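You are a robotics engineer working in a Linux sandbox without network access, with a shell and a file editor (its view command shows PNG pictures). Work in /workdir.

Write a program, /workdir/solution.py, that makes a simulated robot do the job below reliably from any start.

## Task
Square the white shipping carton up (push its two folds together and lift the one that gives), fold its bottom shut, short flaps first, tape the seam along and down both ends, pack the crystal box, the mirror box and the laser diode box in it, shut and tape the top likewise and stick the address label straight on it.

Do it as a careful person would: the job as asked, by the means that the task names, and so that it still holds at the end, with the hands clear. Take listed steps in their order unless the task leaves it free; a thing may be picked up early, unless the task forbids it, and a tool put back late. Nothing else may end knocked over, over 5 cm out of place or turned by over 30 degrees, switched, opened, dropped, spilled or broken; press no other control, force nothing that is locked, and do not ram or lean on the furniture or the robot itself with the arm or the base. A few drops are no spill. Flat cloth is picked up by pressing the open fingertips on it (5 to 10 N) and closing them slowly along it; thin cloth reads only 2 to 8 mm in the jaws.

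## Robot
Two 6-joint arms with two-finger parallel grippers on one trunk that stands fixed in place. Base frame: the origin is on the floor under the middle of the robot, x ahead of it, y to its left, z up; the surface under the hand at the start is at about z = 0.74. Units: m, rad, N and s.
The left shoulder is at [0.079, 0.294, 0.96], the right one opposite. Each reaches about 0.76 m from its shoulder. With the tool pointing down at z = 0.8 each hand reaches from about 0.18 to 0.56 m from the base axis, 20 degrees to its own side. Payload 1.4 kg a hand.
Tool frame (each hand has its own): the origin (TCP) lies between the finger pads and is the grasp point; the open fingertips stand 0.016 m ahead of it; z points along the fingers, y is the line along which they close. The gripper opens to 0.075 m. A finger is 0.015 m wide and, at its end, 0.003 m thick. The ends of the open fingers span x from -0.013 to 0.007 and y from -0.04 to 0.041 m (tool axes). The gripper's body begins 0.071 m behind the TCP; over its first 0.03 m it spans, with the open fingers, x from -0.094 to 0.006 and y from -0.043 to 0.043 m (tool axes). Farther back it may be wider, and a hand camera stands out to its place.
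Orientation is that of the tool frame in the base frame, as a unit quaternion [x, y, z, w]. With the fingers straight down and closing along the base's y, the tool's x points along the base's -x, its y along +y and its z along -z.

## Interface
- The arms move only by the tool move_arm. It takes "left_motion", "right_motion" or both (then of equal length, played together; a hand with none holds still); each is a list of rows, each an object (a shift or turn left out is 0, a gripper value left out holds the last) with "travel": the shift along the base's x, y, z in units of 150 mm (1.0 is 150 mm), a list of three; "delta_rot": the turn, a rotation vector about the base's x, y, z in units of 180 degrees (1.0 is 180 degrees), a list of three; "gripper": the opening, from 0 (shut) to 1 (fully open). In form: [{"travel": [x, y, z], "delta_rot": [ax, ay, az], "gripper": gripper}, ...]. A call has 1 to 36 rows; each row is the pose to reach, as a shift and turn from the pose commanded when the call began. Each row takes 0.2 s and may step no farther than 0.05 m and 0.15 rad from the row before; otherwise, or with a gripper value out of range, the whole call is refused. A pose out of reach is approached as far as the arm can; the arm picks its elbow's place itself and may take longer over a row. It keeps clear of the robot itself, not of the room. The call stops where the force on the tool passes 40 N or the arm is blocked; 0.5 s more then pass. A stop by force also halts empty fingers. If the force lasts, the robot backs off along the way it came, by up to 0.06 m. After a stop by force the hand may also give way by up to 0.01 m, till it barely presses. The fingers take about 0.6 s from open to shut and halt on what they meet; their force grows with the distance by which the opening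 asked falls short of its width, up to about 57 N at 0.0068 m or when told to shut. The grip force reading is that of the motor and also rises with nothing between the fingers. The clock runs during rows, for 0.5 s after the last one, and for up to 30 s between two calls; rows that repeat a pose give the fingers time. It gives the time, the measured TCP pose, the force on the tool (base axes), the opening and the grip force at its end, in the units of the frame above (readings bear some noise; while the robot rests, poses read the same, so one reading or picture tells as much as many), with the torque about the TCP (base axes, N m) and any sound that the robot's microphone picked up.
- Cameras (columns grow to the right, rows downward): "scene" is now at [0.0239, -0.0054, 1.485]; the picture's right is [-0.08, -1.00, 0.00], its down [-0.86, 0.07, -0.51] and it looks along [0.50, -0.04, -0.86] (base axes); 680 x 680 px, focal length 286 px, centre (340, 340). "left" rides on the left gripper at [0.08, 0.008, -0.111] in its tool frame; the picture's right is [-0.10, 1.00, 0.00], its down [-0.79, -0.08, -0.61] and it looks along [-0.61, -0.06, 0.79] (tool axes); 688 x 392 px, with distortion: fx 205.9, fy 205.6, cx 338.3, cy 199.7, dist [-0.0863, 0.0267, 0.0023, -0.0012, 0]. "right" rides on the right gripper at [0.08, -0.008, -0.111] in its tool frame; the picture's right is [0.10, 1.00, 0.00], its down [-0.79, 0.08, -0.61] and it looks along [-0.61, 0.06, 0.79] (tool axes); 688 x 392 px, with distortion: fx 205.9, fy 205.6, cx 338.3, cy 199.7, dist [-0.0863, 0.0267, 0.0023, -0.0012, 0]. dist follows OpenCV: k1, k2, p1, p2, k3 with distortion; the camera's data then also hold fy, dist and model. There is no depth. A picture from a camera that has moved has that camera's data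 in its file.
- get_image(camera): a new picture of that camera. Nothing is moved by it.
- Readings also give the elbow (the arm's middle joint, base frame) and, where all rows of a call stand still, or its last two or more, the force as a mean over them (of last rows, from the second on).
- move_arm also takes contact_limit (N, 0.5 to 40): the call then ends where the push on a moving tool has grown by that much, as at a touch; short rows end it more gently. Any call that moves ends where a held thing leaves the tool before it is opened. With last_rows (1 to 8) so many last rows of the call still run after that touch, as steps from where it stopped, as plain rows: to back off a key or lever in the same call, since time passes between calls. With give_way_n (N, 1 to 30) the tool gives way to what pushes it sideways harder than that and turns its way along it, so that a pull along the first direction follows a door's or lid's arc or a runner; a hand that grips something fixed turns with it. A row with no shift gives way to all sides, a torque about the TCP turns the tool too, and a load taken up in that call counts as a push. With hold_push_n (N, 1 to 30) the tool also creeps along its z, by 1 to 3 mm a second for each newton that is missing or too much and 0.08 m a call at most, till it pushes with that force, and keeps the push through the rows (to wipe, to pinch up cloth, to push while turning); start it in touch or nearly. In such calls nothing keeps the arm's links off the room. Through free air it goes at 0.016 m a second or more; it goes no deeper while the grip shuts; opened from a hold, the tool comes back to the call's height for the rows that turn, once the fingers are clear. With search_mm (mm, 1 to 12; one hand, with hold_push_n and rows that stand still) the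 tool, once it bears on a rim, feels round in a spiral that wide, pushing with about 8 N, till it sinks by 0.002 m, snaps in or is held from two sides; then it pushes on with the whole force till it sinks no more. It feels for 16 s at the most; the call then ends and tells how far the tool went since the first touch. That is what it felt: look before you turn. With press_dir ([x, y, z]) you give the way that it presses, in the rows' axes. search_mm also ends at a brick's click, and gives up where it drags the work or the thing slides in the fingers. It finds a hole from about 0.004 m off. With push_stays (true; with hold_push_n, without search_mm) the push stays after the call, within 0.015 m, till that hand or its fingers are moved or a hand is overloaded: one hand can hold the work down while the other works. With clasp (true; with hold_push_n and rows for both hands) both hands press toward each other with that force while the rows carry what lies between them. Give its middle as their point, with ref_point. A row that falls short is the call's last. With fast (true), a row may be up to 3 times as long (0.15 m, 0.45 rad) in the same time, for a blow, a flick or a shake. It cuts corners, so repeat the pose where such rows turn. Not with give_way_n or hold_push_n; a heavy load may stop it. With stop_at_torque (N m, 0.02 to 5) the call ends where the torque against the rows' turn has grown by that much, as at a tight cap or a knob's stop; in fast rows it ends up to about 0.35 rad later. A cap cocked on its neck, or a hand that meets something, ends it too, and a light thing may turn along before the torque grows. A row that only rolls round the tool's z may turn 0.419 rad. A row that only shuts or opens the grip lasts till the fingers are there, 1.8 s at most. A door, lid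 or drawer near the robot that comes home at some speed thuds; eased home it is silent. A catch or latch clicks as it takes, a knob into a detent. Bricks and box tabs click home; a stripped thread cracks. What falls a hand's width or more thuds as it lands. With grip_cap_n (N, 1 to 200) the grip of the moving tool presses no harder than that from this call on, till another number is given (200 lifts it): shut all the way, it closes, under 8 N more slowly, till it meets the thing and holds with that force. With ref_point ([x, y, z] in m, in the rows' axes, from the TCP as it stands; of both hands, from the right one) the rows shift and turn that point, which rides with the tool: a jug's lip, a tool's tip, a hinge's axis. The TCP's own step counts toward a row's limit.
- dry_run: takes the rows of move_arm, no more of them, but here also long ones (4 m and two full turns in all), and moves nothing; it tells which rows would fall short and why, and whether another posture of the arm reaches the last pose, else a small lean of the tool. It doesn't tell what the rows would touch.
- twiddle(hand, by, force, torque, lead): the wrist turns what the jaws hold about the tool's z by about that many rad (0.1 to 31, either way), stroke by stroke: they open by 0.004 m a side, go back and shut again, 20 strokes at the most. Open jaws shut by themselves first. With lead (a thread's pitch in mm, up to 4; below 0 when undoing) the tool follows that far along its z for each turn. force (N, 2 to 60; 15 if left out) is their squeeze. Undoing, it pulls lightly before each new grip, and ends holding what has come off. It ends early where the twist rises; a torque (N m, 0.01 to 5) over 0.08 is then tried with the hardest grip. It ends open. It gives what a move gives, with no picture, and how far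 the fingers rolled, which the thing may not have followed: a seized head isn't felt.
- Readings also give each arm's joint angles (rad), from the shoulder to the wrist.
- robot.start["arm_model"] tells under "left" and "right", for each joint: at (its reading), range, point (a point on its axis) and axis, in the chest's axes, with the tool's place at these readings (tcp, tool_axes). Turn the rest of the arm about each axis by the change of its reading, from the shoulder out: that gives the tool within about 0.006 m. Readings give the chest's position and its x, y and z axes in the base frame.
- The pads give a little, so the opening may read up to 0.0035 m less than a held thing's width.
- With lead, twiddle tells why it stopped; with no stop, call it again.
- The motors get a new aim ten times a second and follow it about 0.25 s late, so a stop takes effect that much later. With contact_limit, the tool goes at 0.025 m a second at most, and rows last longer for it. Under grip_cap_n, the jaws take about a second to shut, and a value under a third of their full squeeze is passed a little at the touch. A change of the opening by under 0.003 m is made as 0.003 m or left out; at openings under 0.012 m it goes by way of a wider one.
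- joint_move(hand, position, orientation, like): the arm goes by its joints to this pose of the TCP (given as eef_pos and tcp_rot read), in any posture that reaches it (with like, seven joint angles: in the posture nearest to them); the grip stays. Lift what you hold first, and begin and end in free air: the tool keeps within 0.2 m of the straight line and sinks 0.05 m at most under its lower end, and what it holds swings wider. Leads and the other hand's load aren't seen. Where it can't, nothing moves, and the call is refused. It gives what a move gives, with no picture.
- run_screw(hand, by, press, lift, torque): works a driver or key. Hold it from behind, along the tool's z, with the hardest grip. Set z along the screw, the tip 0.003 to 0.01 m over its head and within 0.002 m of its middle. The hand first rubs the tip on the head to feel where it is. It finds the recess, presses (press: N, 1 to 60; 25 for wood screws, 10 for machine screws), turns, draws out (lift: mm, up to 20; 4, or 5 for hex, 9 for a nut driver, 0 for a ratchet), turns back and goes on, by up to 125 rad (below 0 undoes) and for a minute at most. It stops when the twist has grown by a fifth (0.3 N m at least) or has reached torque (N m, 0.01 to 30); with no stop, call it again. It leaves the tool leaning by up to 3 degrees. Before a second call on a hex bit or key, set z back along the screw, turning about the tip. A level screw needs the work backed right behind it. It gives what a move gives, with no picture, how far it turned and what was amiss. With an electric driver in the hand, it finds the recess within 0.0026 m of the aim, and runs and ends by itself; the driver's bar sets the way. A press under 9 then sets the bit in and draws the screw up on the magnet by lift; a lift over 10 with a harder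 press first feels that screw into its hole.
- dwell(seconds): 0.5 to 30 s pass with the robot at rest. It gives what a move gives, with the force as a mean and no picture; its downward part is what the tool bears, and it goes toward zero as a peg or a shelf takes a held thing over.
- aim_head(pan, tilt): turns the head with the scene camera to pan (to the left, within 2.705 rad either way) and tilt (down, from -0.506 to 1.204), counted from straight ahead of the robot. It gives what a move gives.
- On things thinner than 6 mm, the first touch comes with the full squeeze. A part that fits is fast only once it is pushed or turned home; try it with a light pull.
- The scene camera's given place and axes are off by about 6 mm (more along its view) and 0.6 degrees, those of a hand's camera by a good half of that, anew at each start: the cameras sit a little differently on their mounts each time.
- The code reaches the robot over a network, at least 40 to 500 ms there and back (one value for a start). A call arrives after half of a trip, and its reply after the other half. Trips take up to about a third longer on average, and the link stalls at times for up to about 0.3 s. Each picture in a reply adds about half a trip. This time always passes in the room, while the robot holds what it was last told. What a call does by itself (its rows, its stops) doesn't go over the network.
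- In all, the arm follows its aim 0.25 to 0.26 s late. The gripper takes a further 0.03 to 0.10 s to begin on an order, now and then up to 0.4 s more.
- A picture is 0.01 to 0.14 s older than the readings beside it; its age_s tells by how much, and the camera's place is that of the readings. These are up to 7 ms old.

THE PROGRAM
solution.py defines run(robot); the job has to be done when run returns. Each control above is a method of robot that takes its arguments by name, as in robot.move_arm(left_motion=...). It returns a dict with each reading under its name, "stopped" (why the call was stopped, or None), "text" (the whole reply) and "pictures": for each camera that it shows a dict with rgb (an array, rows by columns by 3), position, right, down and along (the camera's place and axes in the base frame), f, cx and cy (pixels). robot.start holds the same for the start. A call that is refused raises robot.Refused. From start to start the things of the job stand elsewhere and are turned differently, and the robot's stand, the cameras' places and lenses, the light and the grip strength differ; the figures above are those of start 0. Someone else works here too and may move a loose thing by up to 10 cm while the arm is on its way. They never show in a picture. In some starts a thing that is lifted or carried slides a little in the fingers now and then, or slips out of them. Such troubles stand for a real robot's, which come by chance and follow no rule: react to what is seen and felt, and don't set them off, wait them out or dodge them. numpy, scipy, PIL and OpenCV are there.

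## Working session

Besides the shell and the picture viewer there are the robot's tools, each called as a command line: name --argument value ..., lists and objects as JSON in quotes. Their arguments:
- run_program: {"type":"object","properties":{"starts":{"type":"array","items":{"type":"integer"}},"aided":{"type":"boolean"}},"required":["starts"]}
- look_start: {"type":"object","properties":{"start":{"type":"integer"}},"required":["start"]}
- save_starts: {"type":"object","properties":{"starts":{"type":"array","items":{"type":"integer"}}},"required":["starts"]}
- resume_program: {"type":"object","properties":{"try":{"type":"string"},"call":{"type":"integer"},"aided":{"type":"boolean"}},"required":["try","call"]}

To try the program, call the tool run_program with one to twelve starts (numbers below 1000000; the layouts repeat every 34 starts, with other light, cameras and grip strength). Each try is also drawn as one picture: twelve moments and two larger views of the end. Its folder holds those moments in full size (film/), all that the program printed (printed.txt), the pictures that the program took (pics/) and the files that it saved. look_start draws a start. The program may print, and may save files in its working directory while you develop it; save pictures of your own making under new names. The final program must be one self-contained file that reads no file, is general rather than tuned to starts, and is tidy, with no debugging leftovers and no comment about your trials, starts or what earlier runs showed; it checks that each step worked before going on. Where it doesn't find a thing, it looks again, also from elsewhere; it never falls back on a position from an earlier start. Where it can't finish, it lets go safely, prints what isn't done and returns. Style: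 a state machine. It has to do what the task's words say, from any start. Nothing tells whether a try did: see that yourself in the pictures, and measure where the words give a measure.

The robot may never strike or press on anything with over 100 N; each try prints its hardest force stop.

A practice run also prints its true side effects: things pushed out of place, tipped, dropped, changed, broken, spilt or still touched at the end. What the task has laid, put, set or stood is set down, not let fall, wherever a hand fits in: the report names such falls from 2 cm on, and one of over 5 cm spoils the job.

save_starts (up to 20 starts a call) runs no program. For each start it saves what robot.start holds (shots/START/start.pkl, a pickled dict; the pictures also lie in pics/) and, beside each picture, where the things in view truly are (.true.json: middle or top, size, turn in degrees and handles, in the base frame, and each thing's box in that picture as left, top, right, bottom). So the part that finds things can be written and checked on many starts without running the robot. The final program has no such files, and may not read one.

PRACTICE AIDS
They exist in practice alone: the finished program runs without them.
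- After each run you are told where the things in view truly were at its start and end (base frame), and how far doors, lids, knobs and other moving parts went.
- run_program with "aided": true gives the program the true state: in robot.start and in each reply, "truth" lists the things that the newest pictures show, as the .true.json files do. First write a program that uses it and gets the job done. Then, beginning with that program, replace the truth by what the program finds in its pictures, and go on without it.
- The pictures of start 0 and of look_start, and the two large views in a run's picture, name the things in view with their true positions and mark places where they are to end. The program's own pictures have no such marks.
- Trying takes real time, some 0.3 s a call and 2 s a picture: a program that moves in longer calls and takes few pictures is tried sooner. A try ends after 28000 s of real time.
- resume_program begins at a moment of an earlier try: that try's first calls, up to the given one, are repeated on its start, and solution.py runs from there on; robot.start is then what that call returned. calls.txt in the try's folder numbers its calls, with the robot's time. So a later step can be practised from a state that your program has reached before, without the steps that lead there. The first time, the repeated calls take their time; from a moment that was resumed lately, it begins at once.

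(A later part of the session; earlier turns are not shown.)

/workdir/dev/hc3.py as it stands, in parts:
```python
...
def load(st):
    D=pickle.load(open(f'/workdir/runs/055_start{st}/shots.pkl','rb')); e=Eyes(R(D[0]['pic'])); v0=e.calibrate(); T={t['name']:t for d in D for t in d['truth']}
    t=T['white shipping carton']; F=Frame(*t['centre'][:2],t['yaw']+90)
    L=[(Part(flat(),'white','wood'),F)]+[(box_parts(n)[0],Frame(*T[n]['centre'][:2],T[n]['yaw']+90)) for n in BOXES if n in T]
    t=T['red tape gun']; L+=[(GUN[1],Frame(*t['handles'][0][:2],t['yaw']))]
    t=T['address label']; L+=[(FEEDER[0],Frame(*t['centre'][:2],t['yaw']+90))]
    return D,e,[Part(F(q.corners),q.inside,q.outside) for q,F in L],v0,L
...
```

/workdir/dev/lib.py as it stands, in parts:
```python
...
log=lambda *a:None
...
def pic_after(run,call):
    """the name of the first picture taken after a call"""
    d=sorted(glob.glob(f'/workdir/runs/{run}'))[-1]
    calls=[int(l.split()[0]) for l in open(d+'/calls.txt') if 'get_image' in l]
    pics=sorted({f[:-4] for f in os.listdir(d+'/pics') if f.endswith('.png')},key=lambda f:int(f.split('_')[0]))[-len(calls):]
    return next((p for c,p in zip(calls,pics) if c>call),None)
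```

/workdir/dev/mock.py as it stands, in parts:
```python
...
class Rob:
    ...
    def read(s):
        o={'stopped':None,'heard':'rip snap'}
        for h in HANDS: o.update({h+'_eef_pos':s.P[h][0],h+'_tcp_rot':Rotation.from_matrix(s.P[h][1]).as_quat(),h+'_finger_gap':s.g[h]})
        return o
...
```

```bash
cd /workdir && sed -n 270,480p runs/149_start104/log.txt | cut -c1-170 | grep -v ODD | awk 'NR<140' | tail -n 75; cat dev/lg.sh
```

```text
  329 [606] take:883<take_gun:1213 r e[1,0,1] a1 F[0,-1,-1] g75 m28   | C[0.287, -0.068, 0.866] y-94 t90 w90 bab=90 leb=90 rib=90 frb=90
  ? refine (0.267,-0.453,233.0) T(0.363,-0.073,-4.0)
  331 [608] take:888<take_gun:1213 r e[1,-1,1] a0 F[0,0,0] g52 m28   | C[0.287, -0.068, 0.866] y-94 t90 w90 bab=90 leb=90 rib=90 frb=90
  332 [610] take:891<take_gun:1213 r e[1,-1,1] a0 F[0,0,0] g22 m28   | C[0.287, -0.068, 0.866] y-94 t90 w90 bab=90 leb=90 rib=90 frb=90
  ? find_carton 0.175 shut False ('(0.364,-0.073,-4.0)', 90.0) T(0.363,-0.073,-4.0)
  334 [612] tape:1593 r e[-5,-3,0] a2 F[0,1,7] g22 m28 H[83,-17,28] gf52   | C[0.287, -0.068, 0.866] y-94 t90 w90 bab=90 leb=90 rib=90 frb=90
  335 [619] tape:1595 r e[2,4,1] a2 F[-1,0,4] g22 m50 H[81,-16,23] gf52   | C[0.287, -0.068, 0.866] y-94 t90 w90 bab=90 leb=90 rib=90 frb=90
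    held (array([-8.,  3., 25.]), array([ 0.4,  0.3, -1.4]))
  337 [622] roll:1570<tape:1598 r e[2,3,1] a1 F[-1,0,4] g22 m41 H[82,-17,24] gf52   | C[0.287, -0.068, 0.866] y-94 t90 w90 bab=90 leb=90 rib=90 frb=90
    roll [ 0. 16. 28.] 0 [4. 7. 3.] -12.0 [-4. -7. -3.] 
  338 [623] roll:1570<tape:1598 r e[4,5,2] a2 F[-2,-1,4] g22 m41 H[81,-16,24] gf52   | C[0.287, -0.068, 0.866] y-94 t90 w90 bab=90 leb=90 rib=90 frb=90
    roll [ 0. 16. 28.] 0 [3. 3. 2.] -12.0 [ -7. -10.  -4.] 
  339 [624] roll:1570<tape:1598 r e[0,1,-8] a2 F[-2,0,3] g22 m41 H[81,-16,23] gf52   | C[0.287, -0.068, 0.866] y-94 t90 w90 bab=90 leb=90 rib=90 frb=90
    roll [ 0. 16. 28.] 1.5 [-13. -17.   0.] 2.0 [ 1. -0. -4.] 
  340 [625] roll:1570<tape:1598 r e[-2,-1,-4] a1 F[0,0,2] g22 m41 H[81,-17,24] gf52   | C[0.287, -0.068, 0.866] y-94 t90 w90 bab=90 leb=90 rib=90 frb=90
    roll [ 0. 16. 14.] 2 [-3. -5.  0.] 11.0 [ 3.  3. -4.] 
  341 [626] roll:1570<tape:1598 r e[-2,-2,4] a1 F[2,0,-2] g22 m41 H[80,-17,24] gf52 rip  | C[0.287, -0.068, 0.866] y-94 t90 w90 bab=90 leb=90 rib=90 frb=90
    roll [ 0. 16.  5.] 3.5 [ 1. -1.  0.] 12.0 [ 2.  4. -4.] rip
  342 [628] roll:1570<tape:1598 r e[-2,-4,3] a0 F[2,0,-4] g22 m41 H[79,-17,24] gf52   | C[0.287, -0.068, 0.866] y-94 t90 w90 bab=90 leb=90 rib=90 frb=90
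    roll [ 0. 16.  5.] 5.5 [ 1. -1.  0.] 13.0 [ 2.  5. -4.] 
  343 [629] roll:1570<tape:1598 r e[-1,2,2] a1 F[1,-1,-3] g22 m43 H[79,-14,24] gf52   | C[0.287, -0.068, 0.866] y-94 t90 w90 bab=90 leb=90 rib=90 frb=90
    roll [0. 0. 3.] 5.5 [ 1. 11.  0.] 13.0 [ 1. -1. -4.] 
  344 [630] roll:1570<tape:1598 r e[-2,4,2] a2 F[1,-1,-3] g22 m46 H[79,-14,24] gf52 rip  | C[0.287, -0.068, 0.866] y-94 t90 w90 bab=90 leb=90 rib=90 frb=90
    roll [  0. -17.   3.] 5.5 [-3.  8.  0.] 14.0 [ 3. -6. -4.] rip
  345 [632] roll:1570<tape:1598 r e[-2,4,2] a2 F[1,-1,-3] g22 m51 H[79,-14,23] gf52 rip  | C[0.287, -0.068, 0.866] y-94 t90 w90 bab=90 leb=90 rib=90 frb=90
    roll [  0. -34.   2.] 5.5 [-0.  4.  0.] 15.0 [ 3. -8. -4.] rip
  346 [633] roll:1570<tape:1598 r e[-2,5,2] a2 F[1,-2,-3] g22 m55 H[79,-14,23] gf52 rip  | C[0.287, -0.068, 0.866] y-94 t90 w90 bab=90 leb=90 rib=90 frb=90
    roll [  0. -51.   2.] 5.5 [0. 2. 0.] 15.0 [ 3. -9. -4.] rip
  347 [634] roll:1570<tape:1598 r e[-1,4,2] a2 F[1,-1,-3] g22 m54 H[78,-14,23] gf52 rip  | C[0.287, -0.068, 0.866] y-94 t90 w90 bab=90 leb=90 rib=90 frb=90
    roll [  0. -68.   2.] 5.5 [1. 0. 0.] 15.0 [ 2. -9. -4.] rip
  348 [635] roll:1570<tape:1598 r e[-1,4,2] a2 F[1,-1,-3] g22 m52 H[78,-15,23] gf52 rip  | C[0.287, -0.068, 0.866] y-94 t90 w90 bab=90 leb=90 rib=90 frb=90
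    roll [  0. -85.   1.] 5.5 [ 0. -0.  0.] 15.0 [ 2. -9. -4.] rip
  349 [636] roll:1570<tape:1598 r e[-1,4,2] a2 F[1,-2,-3] g22 m51 H[77,-15,23] gf52 rip  | C[0.287, -0.068, 0.866] y-94 t90 w90 bab=90 leb=90 rib=90 frb=90
    roll [  0. -99.   1.] 5.5 [1. 1. 0.] 16.0 [  2. -10.  -4.] rip
  350 [639] tape:1600 l e[-2,0,-3] a1 F[0,1,1] g40 m39 H[78,-15,23] gf52   | C[0.287, -0.068, 0.866] y-94 t90 w90 bab=90 leb=90 rib=90 frb=90
  351 [642] take_brace:1524<tape:1601 l e[-2,1,0] a0 F[0,0,0] g60 m34 H[78,-15,23] gf52   | C[0.287, -0.068, 0.866] y-94 t90 w90 bab=90 leb=90 rib=90 frb=90
  352 [644] take_brace:1525<tape:1601 l e[0,9,-2] a2 F[0,-3,-9] g60 m46 H[78,-14,23] gf52   | C[0.287, -0.068, 0.866] y-94 t90 w90 bab=90 leb=90 rib=90 frb=90
  353 [649] tape:1602 r e[2,1,2] a1 F[-1,0,4] g22 m45 H[79,-16,23] gf52   | C[0.287, -0.068, 0.866] y-94 t90 w90 bab=90 leb=90 rib=90 frb=90
  354 [650] roll:1570<tape:1603 l e[0,9,-2] a2 F[0,-3,-9] g60 m46 r e[3,-1,3] a1 F[-1,0,4] g22 m45 H[79,-18,22] gf51   | C[0.287, -0.068, 0.866] y-94 t90 w90 bab=90 leb=9
    roll [   0. -136.  -23.] 0 [5. 1. 4.] -12.0 [-5. -1. -4.] 
  355 [650] roll:1570<tape:1603 l e[0,9,-2] a2 F[0,-3,-9] g60 m46 r e[3,1,3] a1 F[-2,0,4] g22 m43 H[79,-17,23] gf52   | C[0.287, -0.068, 0.866] y-94 t90 w90 bab=90 leb=90
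    roll [   0. -136.  -23.] 0 [ 1.  1. -0.] -12.0 [-6. -2. -4.] 
  356 [652] roll:1570<tape:1603 l e[0,8,-2] a2 F[0,-4,-9] g60 m46 r e[2,5,2] a2 F[-2,1,4] g22 m43 H[78,-18,23] gf52   | C[0.287, -0.069, 0.866] y-94 t90 w90 bab=90 leb=90
    roll [   0. -136.  -23.] 1.5 [-4.  0.  2.] -2.0 [-4. -2. -5.] 
  357 [653] roll:1570<tape:1603 l e[0,8,-2] a2 F[0,-5,-9] g60 m46 r e[2,0,4] a1 F[-1,3,3] g22 m43 H[79,-20,23] gf52 rip  | C[0.287, -0.069, 0.866] y-94 t90 w90 bab=90 leb
    roll [   0. -126.  -23.] 2 [2. 0. 1.] 0.0 [-5. -2. -6.] rip
  358 [654] roll:1570<tape:1603 l e[0,5,-1] a1 F[0,-6,-9] g60 m46 r e[3,1,6] a2 F[0,5,3] g22 m43 H[78,-22,22] gf52   | C[0.287, -0.069, 0.866] y-94 t90 w90 bab=90 leb=90 
    roll [   0. -124.  -23.] 3.5 [3. 0. 2.] 3.0 [-6. -2. -7.] 
  359 [655] roll:1570<tape:1603 l e[0,1,-1] a0 F[-1,-7,-8] g60 m46 r e[4,2,9] a3 F[0,8,3] g22 m42 LAG54 H[77,-25,22] gf52   | C[0.287, -0.068, 0.866] y-94 t90 w90 bab=90 
    roll [   0. -121.  -23.] 5.5 [2. 0. 5.] 10.0 [ -7.  -2. -10.] 
  360 [656] roll:1570<tape:1603 l e[0,1,-2] a0 F[-1,-7,-8] g60 m46 r e[4,-1,12] a3 F[0,9,2] g22 m39 LAG57 H[77,-25,22] gf52 rip  | C[0.287, -0.069, 0.866] y-94 t90 w90 ba
    roll [   0. -114.  -36.] 5.5 [6. 0. 4.] 11.0 [-11.  -2. -12.] rip
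  361 [657] roll:1570<tape:1603 l e[0,1,-2] a0 F[-1,-7,-8] g60 m46 r e[5,-1,13] a3 F[0,9,2] g22 m35 LAG57 H[78,-25,23] gf52 rip  | C[0.287, -0.068, 0.866] y-94 t90 w90 ba
    roll [   0. -113.  -49.] 5.5 [4. 0. 2.] 11.0 [-14.  -2. -14.] rip
  362 [658] roll:1570<tape:1603 l e[0,2,-2] a0 F[-1,-7,-8] g60 m46 r e[7,-1,11] a3 F[-2,9,3] g22 m31 LAG58 H[77,-26,22] gf52   | C[0.287, -0.068, 0.866] y-94 t90 w90 bab=
    roll [   0. -113.  -62.] 5.5 [ 3.  0. -0.] 11.0 [-15.  -2. -13.] 
  363 [660] roll:1570<tape:1603 l e[0,2,-2] a0 F[-1,-7,-8] g60 m46 r e[7,-1,12] a3 F[-3,9,3] g22 m29 LAG57 H[77,-26,22] gf51   | C[0.287, -0.068, 0.866] y-94 t90 w90 bab=
    roll [   0. -113.  -72.] 5.5 [2. 0. 1.] 11.0 [-16.  -2. -14.] 
  364 [662] tape:1604 l e[1,4,-3] a2 F[0,0,-10] g60 m46 LAG49 r e[3,0,5] a1 F[-2,0,4] g22 m29 H[79,-19,22] gf52   | C[0.287, -0.068, 0.866] y-94 t90 w90 bab=90 leb=90 rib
  365 [664] tape:1605 r e[4,2,0] a1 F[-3,0,4] g22 m52 H[79,-20,23] gf52 snap  | C[0.287, -0.068, 0.866] y-94 t90 w90 bab=90 leb=90 rib=90 frb=90
  366 [670] put_back:921<tape:1606 r e[0,0,0] a0 F[0,0,0] g0 m29  stopped in row 25 (right hand): the held thing left the tool; the commanded pose is now the measured one
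!! tape Failed('the arm was stopped (stopped in row 25 (right hand): the held thing left the tool; the commanded pose is now the measured one)')
  367 [671] ease_off:912<recover:1801 r e[0,0,0] a0 F[0,0,0] g0 m29   | C[0.286, -0.074, 0.866] y-94 t90 w90 bab=90 leb=90 rib=90 frb=90
  368 [672] ease_off:915<recover:1801 r e[0,0,0] a0 F[0,0,0] g12 m29   | C[0.286, -0.074, 0.866] y-94 t90 w90 bab=90 leb=90 rib=90 frb=90
  369 [674] ease_off:917<recover:1801 r e[0,0,-2] a1 F[0,0,1] g12 m4   | C[0.286, -0.074, 0.866] y-94 t90 w90 bab=90 leb=90 rib=90 frb=90
  370 [678] home:864<recover:1801 r e[0,0,-1] a0 F[0,0,1] g12 m12   | C[0.286, -0.074, 0.866] y-94 t90 w90 bab=90 leb=90 rib=90 frb=90
  371 [679] ease_off:912<recover:1801 l e[0,0,-1] a0 F[0,0,0] g60 m46   | C[0.287, -0.074, 0.866] y-94 t90 w90 bab=90 leb=90 rib=90 frb=90
  372 [680] ease_off:915<recover:1801 l e[1,2,-2] a1 F[0,0,0] g72 m46   | C[0.286, -0.074, 0.866] y-94 t90 w90 bab=90 leb=90 rib=90 frb=90
  373 [683] ease_off:917<recover:1801 l e[0,4,-8] a2 F[0,0,2] g72 m23   | C[0.286, -0.074, 0.866] y-94 t90 w90 bab=90 leb=90 rib=90 frb=90
  374 [685] home:864<recover:1801 l e[3,4,-6] a2 F[0,-1,6] g72 m12   | C[0.286, -0.074, 0.866] y-94 t90 w90 bab=90 leb=90 rib=90 frb=90
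== check_tape bottom call 374 t 685 | C[0.286, -0.074, 0.866] y-94 t90 w90 bab=90 leb=90 rib=90 frb=90
  ? find_carton 0.175 loose False ('(0.364,-0.077,-3.3)', 90.0) T(0.362,-0.079,-4.0)
  377 [690] check_tape:1615 r e[-1,-2,0] a1 F[0,0,0] g75 m28   | C[0.286, -0.074, 0.866] y-94 t90 w90 bab=90 leb=90 rib=90 frb=90
  379 [694] home:864<check_tape:1617 r e[0,1,0] a0 F[0,0,0] g75 m12   | C[0.286, -0.074, 0.866] y-94 t90 w90 bab=90 leb=90 rib=90 frb=90
    taped 1.0 0.5476884245872498
#!/bin/bash
# lg.sh run from-state [nlines] [nth]   (consecutive lines of one caller are cut to the last; ALL=1 keeps them)
f=$(ls -d /workdir/runs/$1 | tail -1)/log.txt
n=$(grep -n "^== $2" $f | sed -n "${4:-1}p" | cut -d: -f1)
tail -n +${n:-1} $f | grep -v " home:" | awk -v all=$ALL '{k=($2 ~ /^\[/)?$3:NR; if(NR>1&&(k!=pk||all))print pl; pk=k; pl=$0} END{print pl}' | head -${3:-40} | sed -E 's/ +/ /g; s/, /,/g; s/([[,(-])0\./\1./g; s/ \[[0-9]+\] [a-z_]+:/ :/; s/<[a-z_]+:[0-9]+//; s/ a[0-4] / /g; s/ m[2-9][0-9]//g; s/ t0 / /' | cut -c1-170
```

```bash
cd /workdir && cat > /tmp/a.py <<'E'
exec(open('dev/lib.py').read())
for c in (376,377): print(pic_after('149_start104',c))
E
python3 /tmp/a.py; ls runs/149_start104/pics | grep right.png | tail -30 | tr '\n' ' '; cat dev/tile.py
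```

```text
416_right
416_right
042_right.png 044_right.png 047_right.png 049_right.png 297_right.png 321_right.png 338_right.png 344_right.png 367_right.png 416_right.png 436_right.png 443_right.png 464_right.png 480_right.png 494_right.png 540_right.png 554_right.png 600_right.png 614_right.png 660_right.png 674_right.png 720_right.png 734_right.png 779_right.png 793_right.png 838_right.png 852_right.png 897_right.png 911_right.png 956_right.png import sys,cv2,numpy as np
# tile.py out cols scale file[:x0,y0,x1,y1] ...
out,cols,sc=sys.argv[1],int(sys.argv[2]),float(sys.argv[3]); I=[]
for a in sys.argv[4:]:
    f,_,c=a.partition(':'); im=cv2.imread(f)
    if c: x0,y0,x1,y1=map(int,c.split(',')); im=im[y0:y1,x0:x1]
    I.append(cv2.resize(im,None,fx=sc,fy=sc,interpolation=cv2.INTER_CUBIC if sc>1 else cv2.INTER_AREA))
h,w=max(i.shape[0] for i in I),max(i.shape[1] for i in I); I=[cv2.copyMakeBorder(i,0,h-i.shape[0],0,w-i.shape[1],0) for i in I]
I+=[I[0]*0]*(-len(I)%cols); cv2.imwrite(out,np.vstack([np.hstack(I[k:k+cols]) for k in range(0,len(I),cols)]))
```

```bash
cd /workdir && python3 dev/tile.py /tmp/t.png 2 1 runs/149_start104/pics/416_right.png runs/149_start104/pics/956_right.png
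```

```text
(no output)
```

View /tmp/t.png

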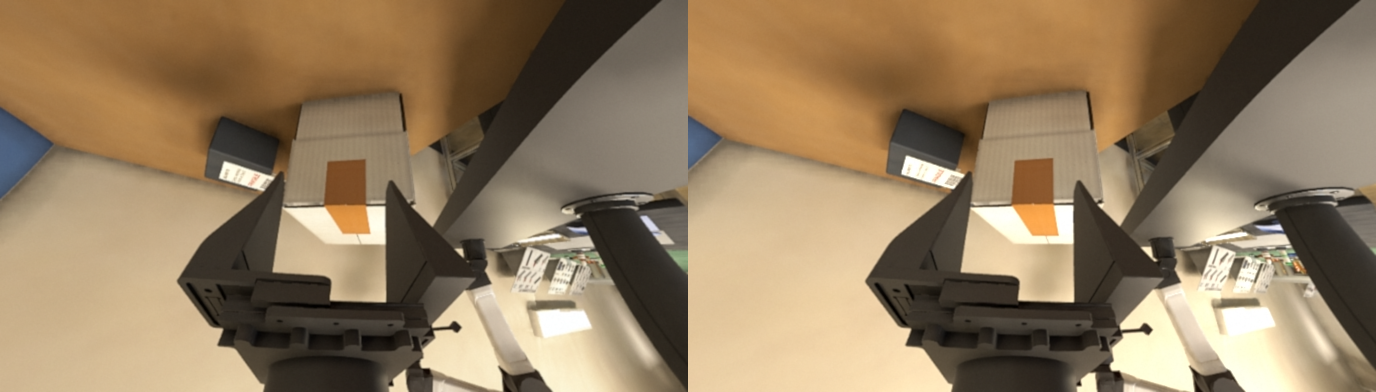

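```bash
cd /workdir && cat src/30_view.py
```

```text
# ---------------------------------------------------------------- seeing

def ramp(value, low, high):
    return np.clip((value - low) / (high - low), 0, 1)


def sample(image, uv):
    flat = np.asarray(uv, np.float32).reshape(-1, np.shape(uv)[-2], 2)
    out = cv2.remap(image, flat[..., 0], flat[..., 1], cv2.INTER_LINEAR, borderMode=cv2.BORDER_CONSTANT)
    return out.reshape(np.shape(uv)[:-1] + image.shape[2:])


def block(x, y, z):
    """The corners of a box with the given ranges; a single number is a half width."""
    x, y = ((-v, v) if np.isscalar(v) else v for v in (x, y))
    return np.array([[a, b, c] for a in x for b in y for c in z], float)


def spread(x, y, z):
    """Points spread evenly through a block."""
    corners = block(x, y, np.ravel(z))
    return corners.min(0) + np.ptp(corners, axis=0) * np.array(list(np.ndindex(6, 6, 6))) / 5


def disc(x, y, radius, heights):
    return np.array([[x + radius * cos(a), y + radius * sin(a), z] for a in range(0, 360, 20) for z in heights])


class Part:
    """A convex part of a thing, told by the colours inside and outside its outline.

    Where the outline runs inside the hull of `hidden`, something may cover it, and it isn't used.
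    """

    def __init__(self, corners, inside, outside, hidden=None):
        self.corners, self.inside, self.outside, self.hidden = corners, inside, outside, hidden


def camera_pose(shot, mount):
    """The place and axes of a camera that is shifted and turned by mount from where it is said to be."""
    R = Rotation.from_matrix(np.column_stack([shot[k] for k in ('right', 'down', 'along')])).as_matrix()
    return np.array(shot['position']) + R @ mount[:3], R @ turn(mount[3:])


class View:
    """A picture with its camera."""

    def __init__(self, shot, p, R):
        self.shot, self.rgb, self.p, self.R = shot, np.asarray(shot['rgb'], np.float32), p, R
        self.focal = np.array([shot['f'], shot.get('fy', shot['f'])], float)
        self.centre = np.array([shot['cx'], shot['cy']], float) - .5
        self.dist = np.array(shot.get('dist', np.zeros(5)), float)
        self.colours = {}

    def as_from(self, p, R):
        """Moves points so that they show in this view as they would from another place and axes."""
        return lambda points: self.p + (points - p) @ R @ self.R.T

    def px(self, points):
        c = (np.asarray(points) - self.p) @ self.R
        xy = c[..., :2] / np.maximum(c[..., 2:], 1e-3)
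        if self.dist.any():
            k1, k2, p1, p2, k3 = self.dist
            x, y = xy[..., 0], xy[..., 1]
            r2 = x * x + y * y
            k = 1 + r2 * (k1 + r2 * (k2 + r2 * k3))
            xy = np.stack([x * k + 2 * p1 * x * y + p2 * (r2 + 2 * x * x), y * k + p1 * (r2 + 2 * y * y) + 2 * p2 * x * y], -1)
        return xy * self.focal + self.centre

    def ground(self, uv, z):
        """The points at height z that are seen at these pixels."""
        K = np.array([[self.focal[0], 0, self.centre[0]], [0, self.focal[1], self.centre[1]], [0, 0, 1]])
        xy = cv2.undistortPoints(np.asarray(uv, float).reshape(-1, 1, 2), K, self.dist).reshape(-1, 2)
        rays = np.column_stack([xy, np.ones(len(xy))]) @ self.R.T
        return self.p + rays * ((z - self.p[2]) / rays[:, 2:])

    def sort_colours(self, white, wood):
        """Makes a map from 0 to 1 for each colour that matters, given how the card and the table look."""
        r, g, b = np.moveaxis((self.rgb + 4) / (white + 4), 2, 0)
        wr, wg, wb = (wood + 4) / (white + 4)
        pale = np.log(b / r / (wb / wr)) / np.log(wr / wb)
        tint = np.log(g / r) - (1 - np.clip(pale, -1, 1)) * np.log(wg / wr)
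        neutral = ramp(pale, .35, .65) * ramp(pale, 1.6, 1.35) * ramp(abs(tint), .25, .15)
        self.colours = {
            'white': neutral * ramp(g, .42, .54),
            'grey': neutral,
            'dark': ramp(pale, .4, .65) * ramp(np.maximum(np.maximum(r, g), b), .5, .38) * ramp(abs(tint), .35, .2),
            'wood': ramp(pale, .6, .35) * ramp(abs(tint), .3, .2) * ramp(r / wr, .3, .45),
            'bare': ramp(abs(pale), .3, .2) * ramp(abs(tint), .12, .07) * ramp(r / wr, .55, .68),
            'tape': ramp(pale, .2, -.15) * ramp(g / r, .35, .45) * ramp(r, .25, .35),
            'red': ramp(g / r, .56, .42) * ramp(b / g, .5, .7) * ramp(r, .15, .25),
            'green': ramp(g / np.maximum(r, b), 1.15, 1.4),
            'blue': ramp(b / np.maximum(r, g), 1.2, 1.5) * ramp(b, .2, .3),
            'any': np.ones_like(r)}
        self.colours = {k: v.astype(np.float32) for k, v in self.colours.items()}
        return self

    def map(self, colour):
        return 1 - self.colours[colour[4:]] if colour.startswith('not ') else self.colours[colour]

    def share(self, colour, points):
        """How much of the points, given in the base frame, shows this colour."""
        return float(sample(self.map(colour), self.px(points)).mean())

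    def outline(self, part, place, spacing=4.):
        """Points on the part's outline, in its own frame, and the outward directions in the picture."""
        if ((place(part.corners) - self.p) @ self.R[:, 2]).min() < .01:
            return np.zeros((0, 3)), np.zeros((0, 2))
        uv = self.px(place(part.corners))
        hull = cv2.convexHull(uv.astype(np.float32), returnPoints=False)[:, 0]
        ends = np.roll(hull, -1)
        along = np.concatenate([[0], np.cumsum(np.linalg.norm(uv[ends] - uv[hull], axis=1))])
        stations = np.linspace(0, along[-1], int(np.clip(along[-1] / spacing, 24, 140)), endpoint=False) + .3
        edge = np.searchsorted(along, stations) - 1
        t = ((stations - along[edge]) / np.diff(along)[edge])[:, None]
        a, b = part.corners[hull[edge]], part.corners[ends[edge]]
        points = a + t * (b - a)
        here = self.px(place(points))
        normals = (self.px(place(points + .01 * (b - a))) - here)[:, ::-1] * [1, -1]
        normals /= np.linalg.norm(normals, axis=1)[:, None]
        normals *= np.sign(((here - uv.mean(0)) * normals).sum(1))[:, None]
        free = ((here > 0) & (here < self.rgb.shape[1::-1])).all(1)
        if part.hidden is not None:
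            cover = cv2.convexHull(self.px(place(part.hidden)).astype(np.float32))
            free &= [cv2.pointPolygonTest(cover, tuple(map(float, q)), False) < 0 for q in here + 1.5 * normals]
        return points[free], normals[free]

    def edges(self, part, uv, normals, reach):
        """For each outline point, the part's edge within reach along the normal, and whether there is one."""
        steps = np.arange(-reach - 2.5, reach + 2.51, .5)
        lines = uv[:, None] + steps[None, :, None] * normals[:, None]
        across = normals[:, None, ::-1] * [1, -1]
        rgb = sum(sample(self.rgb, lines + k * across) for k in (-1, 0, 1)) / 3
        strength = np.linalg.norm(rgb[:, 7:-3] - rgb[:, 3:-7], axis=2)
        if self.colours:
            inside, outside = sample(self.map(part.inside), lines), sample(self.map(part.outside), lines)
            fitting = np.maximum(inside[:, :-10], inside[:, 2:-8]) * np.maximum(outside[:, 10:], outside[:, 8:-2])
        else:
            fitting = np.ones_like(strength)
        steps, best = steps[5:-5], (strength * fitting).argmax(1)
        peak = np.take_along_axis(strength, best[:, None], 1)
        weight = np.maximum(strength - .6 * peak, 0) * (abs(steps - steps[best][:, None]) < 1.6)
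        offset = (weight * steps).sum(1) / (weight.sum(1) + 1e-9)
        found = (peak[:, 0] > 12) & (fitting[np.arange(len(best)), best] > .4) & (abs(offset) < reach - .4)
        return uv + offset[:, None] * normals, found

    def locate(self, parts, near, radius, turns, step=.008, gap=3.):
        """Finds a thing that stands within radius of a place, turned by one of the angles from it.

        Gives its frame and the share of its outline that was found.
        """
        grid = np.arange(-radius, radius + 1e-9, step)
        shifts = np.array([[x, y, 0] for x in grid for y in grid if np.hypot(x, y) <= radius + step])
        soft = {k: cv2.blur(self.map(k), (3, 3)) for part in parts for k in (part.inside, part.outside)}
        candidates = []
        for angle in turns:
            frame, score = Frame(*near.p[:2], near.yaw + angle), np.zeros(len(shifts))
            for part in parts:
                points, normals = self.outline(part, frame, 9.)
                if len(points):
                    uv = self.px(frame(points) + shifts[:, None])
                    score += (sample(soft[part.inside], uv - gap * normals) * sample(soft[part.outside], uv + gap * normals)).sum(1)
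            candidates.append((score.max(), frame.pose + shifts[score.argmax()]))
        candidates.sort(key=lambda c: -c[0])
        pose, share = max((fit([(self, parts, lambda v: Frame(*v))], guess, [.03, .03, 15]) for _, guess in candidates[:3]),
                          key=lambda fitted: fitted[1])
        return Frame(*pose), share

    def patches(self, colour, z, least_area, hands=HANDS):
        """The middles, at height z, of the patches of a colour that lie within range of the hands, largest first."""
        count, _, stats, middles = cv2.connectedComponentsWithStats((self.colours[colour] > .5).astype(np.uint8))
        found = []
        for size, middle in zip(stats[1:, cv2.CC_STAT_AREA], middles[1:]):
            point = self.ground(middle, z)[0]
            area = size * ((point - self.p) @ self.R[:, 2]) ** 2 / self.focal.prod()
            if area > least_area and min(np.linalg.norm((point - shoulder(h))[:2]) for h in hands) < .75:
                found.append((area, point))
        return sorted(found, key=lambda patch: -patch[0])



def fit(cases, guess, spread, reaches=(6, 4, 2.5)):
    """Refines the numbers for which, in each case (view, parts, place), place(numbers) lays the parts on their edges.

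    Gives the numbers and the share of the outlines that was found.
    """
    values, spread, share = np.array(guess, float), np.array(spread, float), 0.
    for reach in reaches:
        seen, total = [], 0
        for view, parts, place in cases:
            marked, placed = [np.zeros((0, 7))], place(values)
            for part in parts:
                points, normals = view.outline(part, placed)
                if len(points):
                    marks, found = view.edges(part, view.px(placed(points)), normals, reach)
                    marked.append(np.column_stack([points, normals, marks])[found])
                total += len(points)
            seen.append(np.concatenate(marked))
        if sum(map(len, seen)) < 6:
            return values, 0.

        def misses(v):
            return np.concatenate([((view.px(place(v)(s[:, :3])) - s[:, 5:]) * s[:, 3:5]).sum(1)
                                   for (view, _, place), s in zip(cases, seen)])

        def costs(v):
            miss = misses(v) * 6 / reach
            return np.append(np.sign(miss) * np.sqrt(np.log1p(miss ** 2)), (v - guess) / spread)

        values = least_squares(costs, values, x_scale=spread, max_nfev=20).x
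        share = np.sum(abs(misses(values)) < 1.2) / total
    return values, share
```

```bash
cd /workdir && cat > /tmp/a.py <<'E'
exec(open('dev/lib.py').read())
E=pickle.load(open('runs/149_start104/memo.pkl','rb'))[-1]['eyes']
print(E['white'],E['wood'])
im=cv2.imread('runs/149_start104/pics/416_right.png')[...,::-1].astype(float)
for name,(x,y) in dict(tape=(345,182),wall=(310,170),top=(348,218),wood=(450,60)).items():
    c=im[y-4:y+4,x-4:x+4].mean((0,1)); r,g,b=(c+4)/(E['white']+4); wr,wg,wb=(E['wood']+4)/(E['white']+4)
    print(name,c,round(r,2),round(g/r,2),round(np.log(b/r/(wb/wr))/np.log(wr/wb),2))
E
python3 /tmp/a.py; cat src/40_things.py
```

```text
[242.52441 205.57666 169.24658] [190.      115.75     60.60547]
tape [122.9375   76.03125  38.5    ] 0.51 0.74 0.01
wall [151.09375  131.515625 103.78125 ] 0.63 1.03 0.99
top [225.046875 148.703125  67.359375] 0.93 0.78 -0.09
wood [114.796875  80.46875   43.984375] 0.48 0.84 0.26

# ---------------------------------------------------------------- the things

PLATFORM = block((-.0705, .1555), .4047, (.893,))
BODY = [(Frame(0, 0, 0, 0), block((-.1, .172), .43, (0, .857)))]
LONG, WIDE, WALL, FLAP = .1115, .078, .051, .075
BOXES = {'mirror box': ('red', (.05, .05, .035)), 'laser diode box': ('blue', (.065, .045, .03)),
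         'crystal box': ('green', (.085, .04, .035))}
FLAT_HALF, FLAT_SHIFT = np.array([.1268, .1833]), .0745
FLAT = [Part(block(*FLAT_HALF, (.0075,)) - block(0, FLAT_HALF[1], (0,))[:, 1:2] * .016 * Z, 'white', 'wood')]
FINGERS = [np.array([[.005, -.001, .016], [.005, .0025, .016], [-.035, 0, -.02], [.006, .0095, -.02]]) * [1, side, 1]
           + side * OPEN / 2 * Y for side in (1, -1)]
HAND_LINE = np.array([(.095, 0, -.1), (.095, .02, -.1), (.006, .043, -.1), (.006, .064, -.055), (.006, .05, -.02), (.007, .041, .016),
                      (-.013, .041, .016), (-.045, .04, -.02), (-.07, .042, -.045), (-.094, .043, -.071), (-.094, 0, -.071)])
HAND_SHAPE = np.concatenate([np.linspace(HAND_LINE[:-1], HAND_LINE[1:], 5).reshape(-1, 3) * [1, side, 1] for side in (1, -1)])
CAMERA_SHAPE = np.array([[x, y, z] for x, z in ((.097, -.098), (.118, -.122), (.085, -.15)) for y in (-.03, 0, .03)])
GUN_SHAPE = block((-.06, .25), (-.045, .085), (0, .058))
FEEDER_SHAPE = block((-.06, .085), .06, (0, .076))
ROOM_WALL = block((.01, 1), 1, (0, 1))
GUN = [Part(block((-.058, .07), (-.008, .012), (.013, .041)), 'red', 'not red'),
       Part(disc(.13, .029, .039, (.05,)), 'red', 'not red')]
OVERTURNED_GUN = [Part(block((-.058, .058), (-.012, .008), (.015, .043)), 'red', 'not red'),
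                  Part(np.array([[.058, .012, .055], [.058, -.04, .055], [.155, -.04, .055], [.232, .035, .055]]), 'grey', 'not grey')]
LABEL_HALF, LABEL_HEIGHT = np.array([.057, .038]), .075
FEEDER = [Part(block((-.06, .055), LABEL_HALF[1], (LABEL_HEIGHT,)), 'white', 'not white'),
          Part(block((-.025, .083), .059, (0, .071)), 'dark', 'wood', block(*LABEL_HALF + .007, (LABEL_HEIGHT,)))]


def box_parts(name):
    colour, (length, width, height) = BOXES[name]
    corners = block(length / 2, width / 2, (0, height))
    return [Part(corners, colour, 'not ' + colour), Part(corners, 'not wood', 'wood')]


def gun_on_edge(pitch):
    """The tape gun's handle and roll as it stands on the roll, with its nose raised by pitch and its plate toward -y."""
    handle, roll = ((shape - [.13, .029, .029]) @ (rot(Y, -pitch) @ rot(X, -90)).T
                    for shape in (GUN[0].corners, disc(.13, .029, .056, (.006, .054))))
    shift = .056 * Z - handle.mean(0) * X
    return [Part(handle + shift, 'red', 'not red'), Part(roll + shift, 'tape', 'not tape')]


def lying_parts(bottom_shut):
    """The carton on a long wall; once its bottom is shut, that end is toward +x."""
    return [Part(block((-WALL - FLAP, WALL + (.003 if bottom_shut else FLAP)), LONG, (.002, 2 * WIDE - .002)), 'white', 'wood')]


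def standing_parts(rim, flaps):
    """The carton with its upper hinges at height rim; its upper flaps are 'up', 'long ones up', 'loose' or 'shut'."""
    body, whole = block(WIDE, LONG, (0, rim)), block(WIDE, LONG, (0, rim + FLAP))
    if flaps == 'up':
        return [Part(np.r_[block(WIDE, LONG - .001, (0, rim)), block(WIDE - .003, LONG - .003, (rim + FLAP - .001,))], 'white', 'wood')]
    if flaps == 'long ones up':
        long_flaps = [block((side * (WIDE - .003),) * 2, LONG - .004, (rim, rim + FLAP - .001)) for side in (1, -1)]
        return [Part(shape, 'white', 'wood', block(WIDE, LONG - .01, (.02, rim + FLAP - .015))) for shape in (body, *long_flaps)]
    return [Part(body, 'white', 'wood', whole if flaps == 'loose' else None)]


def carry(p, R, old, new):
    """Where a pose gets to that rides with a tool from its old pose to a new one."""
    return new[0] + new[1] @ old[1].T @ (p - old[0]), new[1] @ old[1].T @ R


class Eyes:
    """Takes pictures. The scene camera is trued on the robot's own platform, and the hands on what that camera sees."""

    def __init__(self, robot, arms):
        self.robot, self.arms, self.white, self.wood = robot, arms, None, None
        self.mount = {camera: np.zeros(6) for camera in ('scene', *HANDS)}

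    def look(self, camera='scene'):
        shot = self.robot.get_image(camera=camera)['pictures'][camera]
        p, R = camera_pose(shot, self.mount[camera])
        if camera in HANDS:
            p, R = carry(p, R, self.arms.reading(camera), self.arms.pose(camera))
        view = View(shot, p, R)
        return view if self.white is None else view.sort_colours(self.white, self.wood)

    def true_hand(self, hand, lookouts, landmarks):
        """Finds the arm's error and its camera's mount from how the landmarks and the fingers look from several poses."""
        cases = []
        for way in lookouts:
            self.arms.move(by_joints=True, hold=1, **{hand: [(*way, OPEN)]})
            view, (p, R) = self.look(hand), self.arms.reading(hand)

            def room(v, view=view, said=(p, R), q=joints(hand, p, R)):
                place, axes = tool_pose(hand, q + v[:6])
                return view.as_from(*carry(*camera_pose(view.shot, v[9:]), said, (place + v[6:9], axes)))

            cases += [(view, landmarks, room), (view, [Part(p + finger @ R.T, 'dark', 'not dark') for finger in FINGERS],
                                                lambda v, view=view: view.as_from(*camera_pose(view.shot, v[9:])))]
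        values, share = fit(cases, np.zeros(15), np.repeat([.015, .07, .015, .004, .005], 3), (30, 18, 12, 8, 5, 3, 2.5))
        if share < .22:
            raise Failed(f"the {hand} hand's pictures don't agree with the scene camera's")
        self.arms.error[hand], self.mount[hand] = values[:9], values[9:]
        self.arms.slacken(hand)

    def true_scene(self):
        """Finds the scene camera's mount and learns the colours of the card and the table; gives the picture it took."""
        self.white = None
        view = self.look()
        mount, share = fit([(view, [Part(PLATFORM, 'any', 'any')], lambda v: view.as_from(*camera_pose(view.shot, v)))],
                           np.zeros(6), [.006, .006, .012, .01, .01, .01], (12, 6, 3, 2.5))
        if share > .45:
            self.mount['scene'], view = mount, View(view.shot, *camera_pose(view.shot, mount))
        spots = np.array([[x, y, TABLE] for x in np.arange(.3, .58, .01) for y in np.arange(-.45, .3, .01)])
        rgb = sample(view.rgb, view.px(spots))
        r, g, b = rgb.T + 1
        wood = rgb[(b < .6 * r) & (g > .55 * r) & (g < .88 * r)]
        white = rgb[(b > .66 * r) & (b < 1.1 * r) & (g > np.median(wood[:, 1]))] if len(wood) else []
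        if min(len(wood), len(white)) < 20:
            raise Failed('the table with the carton is not in view')
        self.white, self.wood = np.median(white, axis=0), np.median(wood, axis=0)
        return view.sort_colours(self.white, self.wood)


def find_flat(view):
    """The flat carton's middle, its x across the flaps and its y toward the upper layer's short panel."""
    found = [view.locate(FLAT, Frame(*point[:2], 0), .06, range(0, 180, 6), .012, 4.)
             for _, point in view.patches('white', TABLE, .02)[:4]]
    if not found or max(share for _, share in found) < .6:
        found.append(view.locate(FLAT, Frame(.42, -.15, 0), .25, range(0, 180, 6), .012, 4.))
    frame, share = max(found, key=lambda f: f[1])
    if share < .35:
        return None
    slit = []
    for side in (1, -1):
        strip = [[x, side * y, .01] for y in np.arange(.018, .052, .002) for x in np.r_[-.115:-.06:.006, .06:.115:.006]]
        grey = sample(view.rgb, view.px(frame(strip)))[:, 1].reshape(17, -1).mean(1)
        slit.append(np.median(grey) - grey.min())
    guess = [*frame.p[:2], wrap(frame.yaw + (0 if slit[0] > slit[1] else 180))]
    return Frame(*fit([(view, FLAT, lambda v: Frame(*v))], guess, [.03, .03, 15], (3, 2.5))[0])


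def find_tube(view, near, bottom_shut):
    """The carton lying on a long wall: the middle of that wall, and the angle to which the end walls are raised."""
    def place(v):
        return lambda points: Frame(*v[:3])(points + points[:, 2:] * [0, -cos(v[3]), sin(v[3]) - 1])

    def fitted(opening):
        sheared = Part(place([0, 0, 0, opening])(parts[0].corners) - TABLE * Z, 'white', 'wood')
        start, _ = view.locate([sheared], near, .15, range(-36, 37, 6), .01, 4.)
        return fit([(view, parts, place)], [*start.pose, opening], [.03, .03, 15, 20], (9, 6, 4, 2.5))

    parts = lying_parts(bottom_shut)
    values, share = max(map(fitted, (90,) if bottom_shut else (90, 68, 46, 24)), key=lambda found: found[1])
    top = sample(view.rgb, view.px(place(values)(spread((-.1, .035), .085, 2 * WIDE))))[:, 1]
    even = np.percentile(top, 10) > .82 * np.percentile(top, 90)
    return (Frame(*values[:3]), values[3]) if share > .3 and even and not is_flat(view, near) else None


def is_flat(view, near):
    return view.locate(FLAT, near, .2, range(-36, 37, 6), .012, 4.)[1] > .55


def find_carton(view, near, rim, flaps, loose):
    """The middle of the standing carton, and the angle between its walls, which may vary as long as it is loose."""
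    def place(v):
        return lambda points: Frame(*v[:3])(points + points[:, :1] * [sin(v[3]) - 1, -cos(v[3]), 0] * loose)

    parts = standing_parts(rim, flaps)
    start, _ = view.locate(parts, near, .13, range(-42, 43, 6), .008, 3.)
    values, share = max((fit([(view, parts, place)], [*start.pose, a], [.03, .03, 15, 20], (8, 6, 4, 2.5))
                         for a in ((60, 75, 90) if loose else (90,))), key=lambda fitted: fitted[1])
    return (Frame(*values[:3]), values[3]) if share > .3 else None


def find_box(view, name, gun):
    colour, (length, width, height) = BOXES[name]
    found = [view.locate(box_parts(name), Frame(*point[:2], 0), .03, range(0, 180, 10), .004, 1.5)
             for area, point in view.patches(colour, TABLE + .7 * height, 2e-4, ['left'])
             if area < 2 * length * width and np.linalg.norm(gun.local(point) * [.45, 1, 0] - [.025, .01, 0]) > .06][:5]
    frame, share = max(found, key=lambda f: f[1], default=(None, 0))
    return frame if share > .45 else None


def shows_inside(view, carton, name):
    """Whether a box's colour shows through the opening of the upright carton."""
    return view.share(BOXES[name][0], carton(spread(WIDE - .005, LONG - .005, (.01, .04)))) > .005


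def find_gun(view):
    """The middle of the tape gun's handle, with x toward its head, and the parts that it shows."""
    best, most = None, .45
    for parts in (GUN, OVERTURNED_GUN, *map(gun_on_edge, (22, 35, -52))):
        for _, point in view.patches('red', TABLE + parts[0].corners[:, 2].mean() + .012, .0012)[:3]:
            frame, share = view.locate(parts, Frame(*point[:2], 0), .05, range(0, 360, 8), .007, 2.)
            if share > most:
                best, most = (frame, parts), share
        if most > .78:
            break
    return best


def find_label(view):
    """The label on its feeder, with x from its free end into the feeder."""
    found = [view.locate(FEEDER, Frame(*point[:2], 0), .03, range(0, 360, 8), .005, 2.)
             for area, point in view.patches('white', TABLE + LABEL_HEIGHT, .002) if area < .015][:5]
    frame, share = max(found, key=lambda f: f[1], default=(None, 0))
    return frame if share > .45 else None


def refine(view, parts, frame):
    """The frame of a thing that is expected at about this one, or None if it isn't there. Glare may wash its colour out."""
    for shown in (parts, [Part(part.corners, 'not wood', 'any') for part in parts]):
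        pose, share = fit([(view, shown, lambda v: Frame(*v))], frame.pose, [.015, .015, 8], (14, 8, 4, 2.5))
        if share > .35 and Frame(*pose).off(frame) < .025:
            return Frame(*pose)
    return None


def refit_held(view, parts, tool, held):
    """The place and axes, in the tool's frame, of a thing that may have slid between the pads; None if it isn't there."""
    def pose(v):
        return turn(v[3:]) @ held[0] + v[:3], turn(v[3:]) @ held[1]

    def place(v):
        p, R = pose(v)
        return lambda points: tool[0] + (p + points @ R.T) @ tool[1].T

    values, share = max((fit([(view, parts, place)], [0, 0, 0, 0, pivot, 0], [.01, .002, .008, .02, .15, .02], (16, 10, 6, 4, 2.5))
                         for pivot in (-.15, 0, .15)), key=lambda fitted: fitted[1])
    return pose(values) if share > .25 else None


def bare_table(view):
    """The pixels that show the bare table top."""
    shades = np.log(cv2.GaussianBlur(view.rgb, (0, 0), 1.2) + 8)
    even = np.linalg.norm(cv2.morphologyEx(shades, cv2.MORPH_GRADIENT, np.ones((3, 3))), axis=2) < .15
    _, labels = cv2.connectedComponents((even & (view.colours['bare'] > .4)).astype(np.uint8), connectivity=4)
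    u, v = view.px(spread((.25, .7), (-.5, .3), TABLE)).round().astype(int).T
    near = labels[v.clip(0, len(labels) - 1), u.clip(0, labels.shape[1] - 1)]
    return (labels == np.bincount(near[near > 0]).argmax()).astype(np.uint8)


def table_end(view):
    """The table's left end, where a wall of the room may stand."""
    hull = view.ground(cv2.convexHull(cv2.findNonZero(bare_table(view)))[:, 0].astype(float), TABLE)
    corners = cv2.boxPoints(cv2.minAreaRect(hull[:, :2].astype(np.float32)))
    along = max((corners[i] - corners[i - 1] for i in range(4)), key=lambda side: side[1])
    return Frame(*corners.mean(0) + along / 2, heading(along))


def free_table(view, movable):
    """Gives a function that tells how far points are from the table's edges and from whatever stands on it.

    What lies within the movable sets of corners counts as bare table.
    """
    bare = bare_table(view)
    grid = np.stack(np.meshgrid(np.arange(-.4, 1., .005), np.arange(-1., .8, .005), [TABLE], indexing='ij'), -1)[:, :, 0]
    pixels = np.clip(view.px(grid).round().astype(int), 0, np.array(bare.shape[::-1]) - 1)
    table = cv2.fillConvexPoly(np.zeros_like(bare), cv2.convexHull(cv2.findNonZero(bare)), 1)
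    for corners in movable:
        hull = cv2.convexHull(view.px(corners).astype(np.int32))
        cv2.polylines(cv2.fillConvexPoly(bare, hull, 1), [hull], True, 1, 18)
    bare = cv2.morphologyEx(bare, cv2.MORPH_CLOSE, np.ones((5, 5))) & table
    distance = .005 * cv2.distanceTransform(bare[pixels[..., 1], pixels[..., 0]], cv2.DIST_L2, 5)
    return lambda points: sample(distance, ((np.reshape(points, (-1, 3)) - grid[0, 0]) / .005)[:, 1::-1])


def clearance(path, solids):
    """How far the open hand stays from solids, each a frame and its corners, at the waypoints of a path."""
    shape = HAND_SHAPE if solids is BODY else np.r_[HAND_SHAPE, CAMERA_SHAPE]
    points = np.concatenate([p + shape @ R.T for p, R, *_ in path])
    return min((np.maximum(corners.min(0) - frame.local(points), frame.local(points) - corners.max(0)).max(1).min()
                for frame, corners in solids), default=1.)
```

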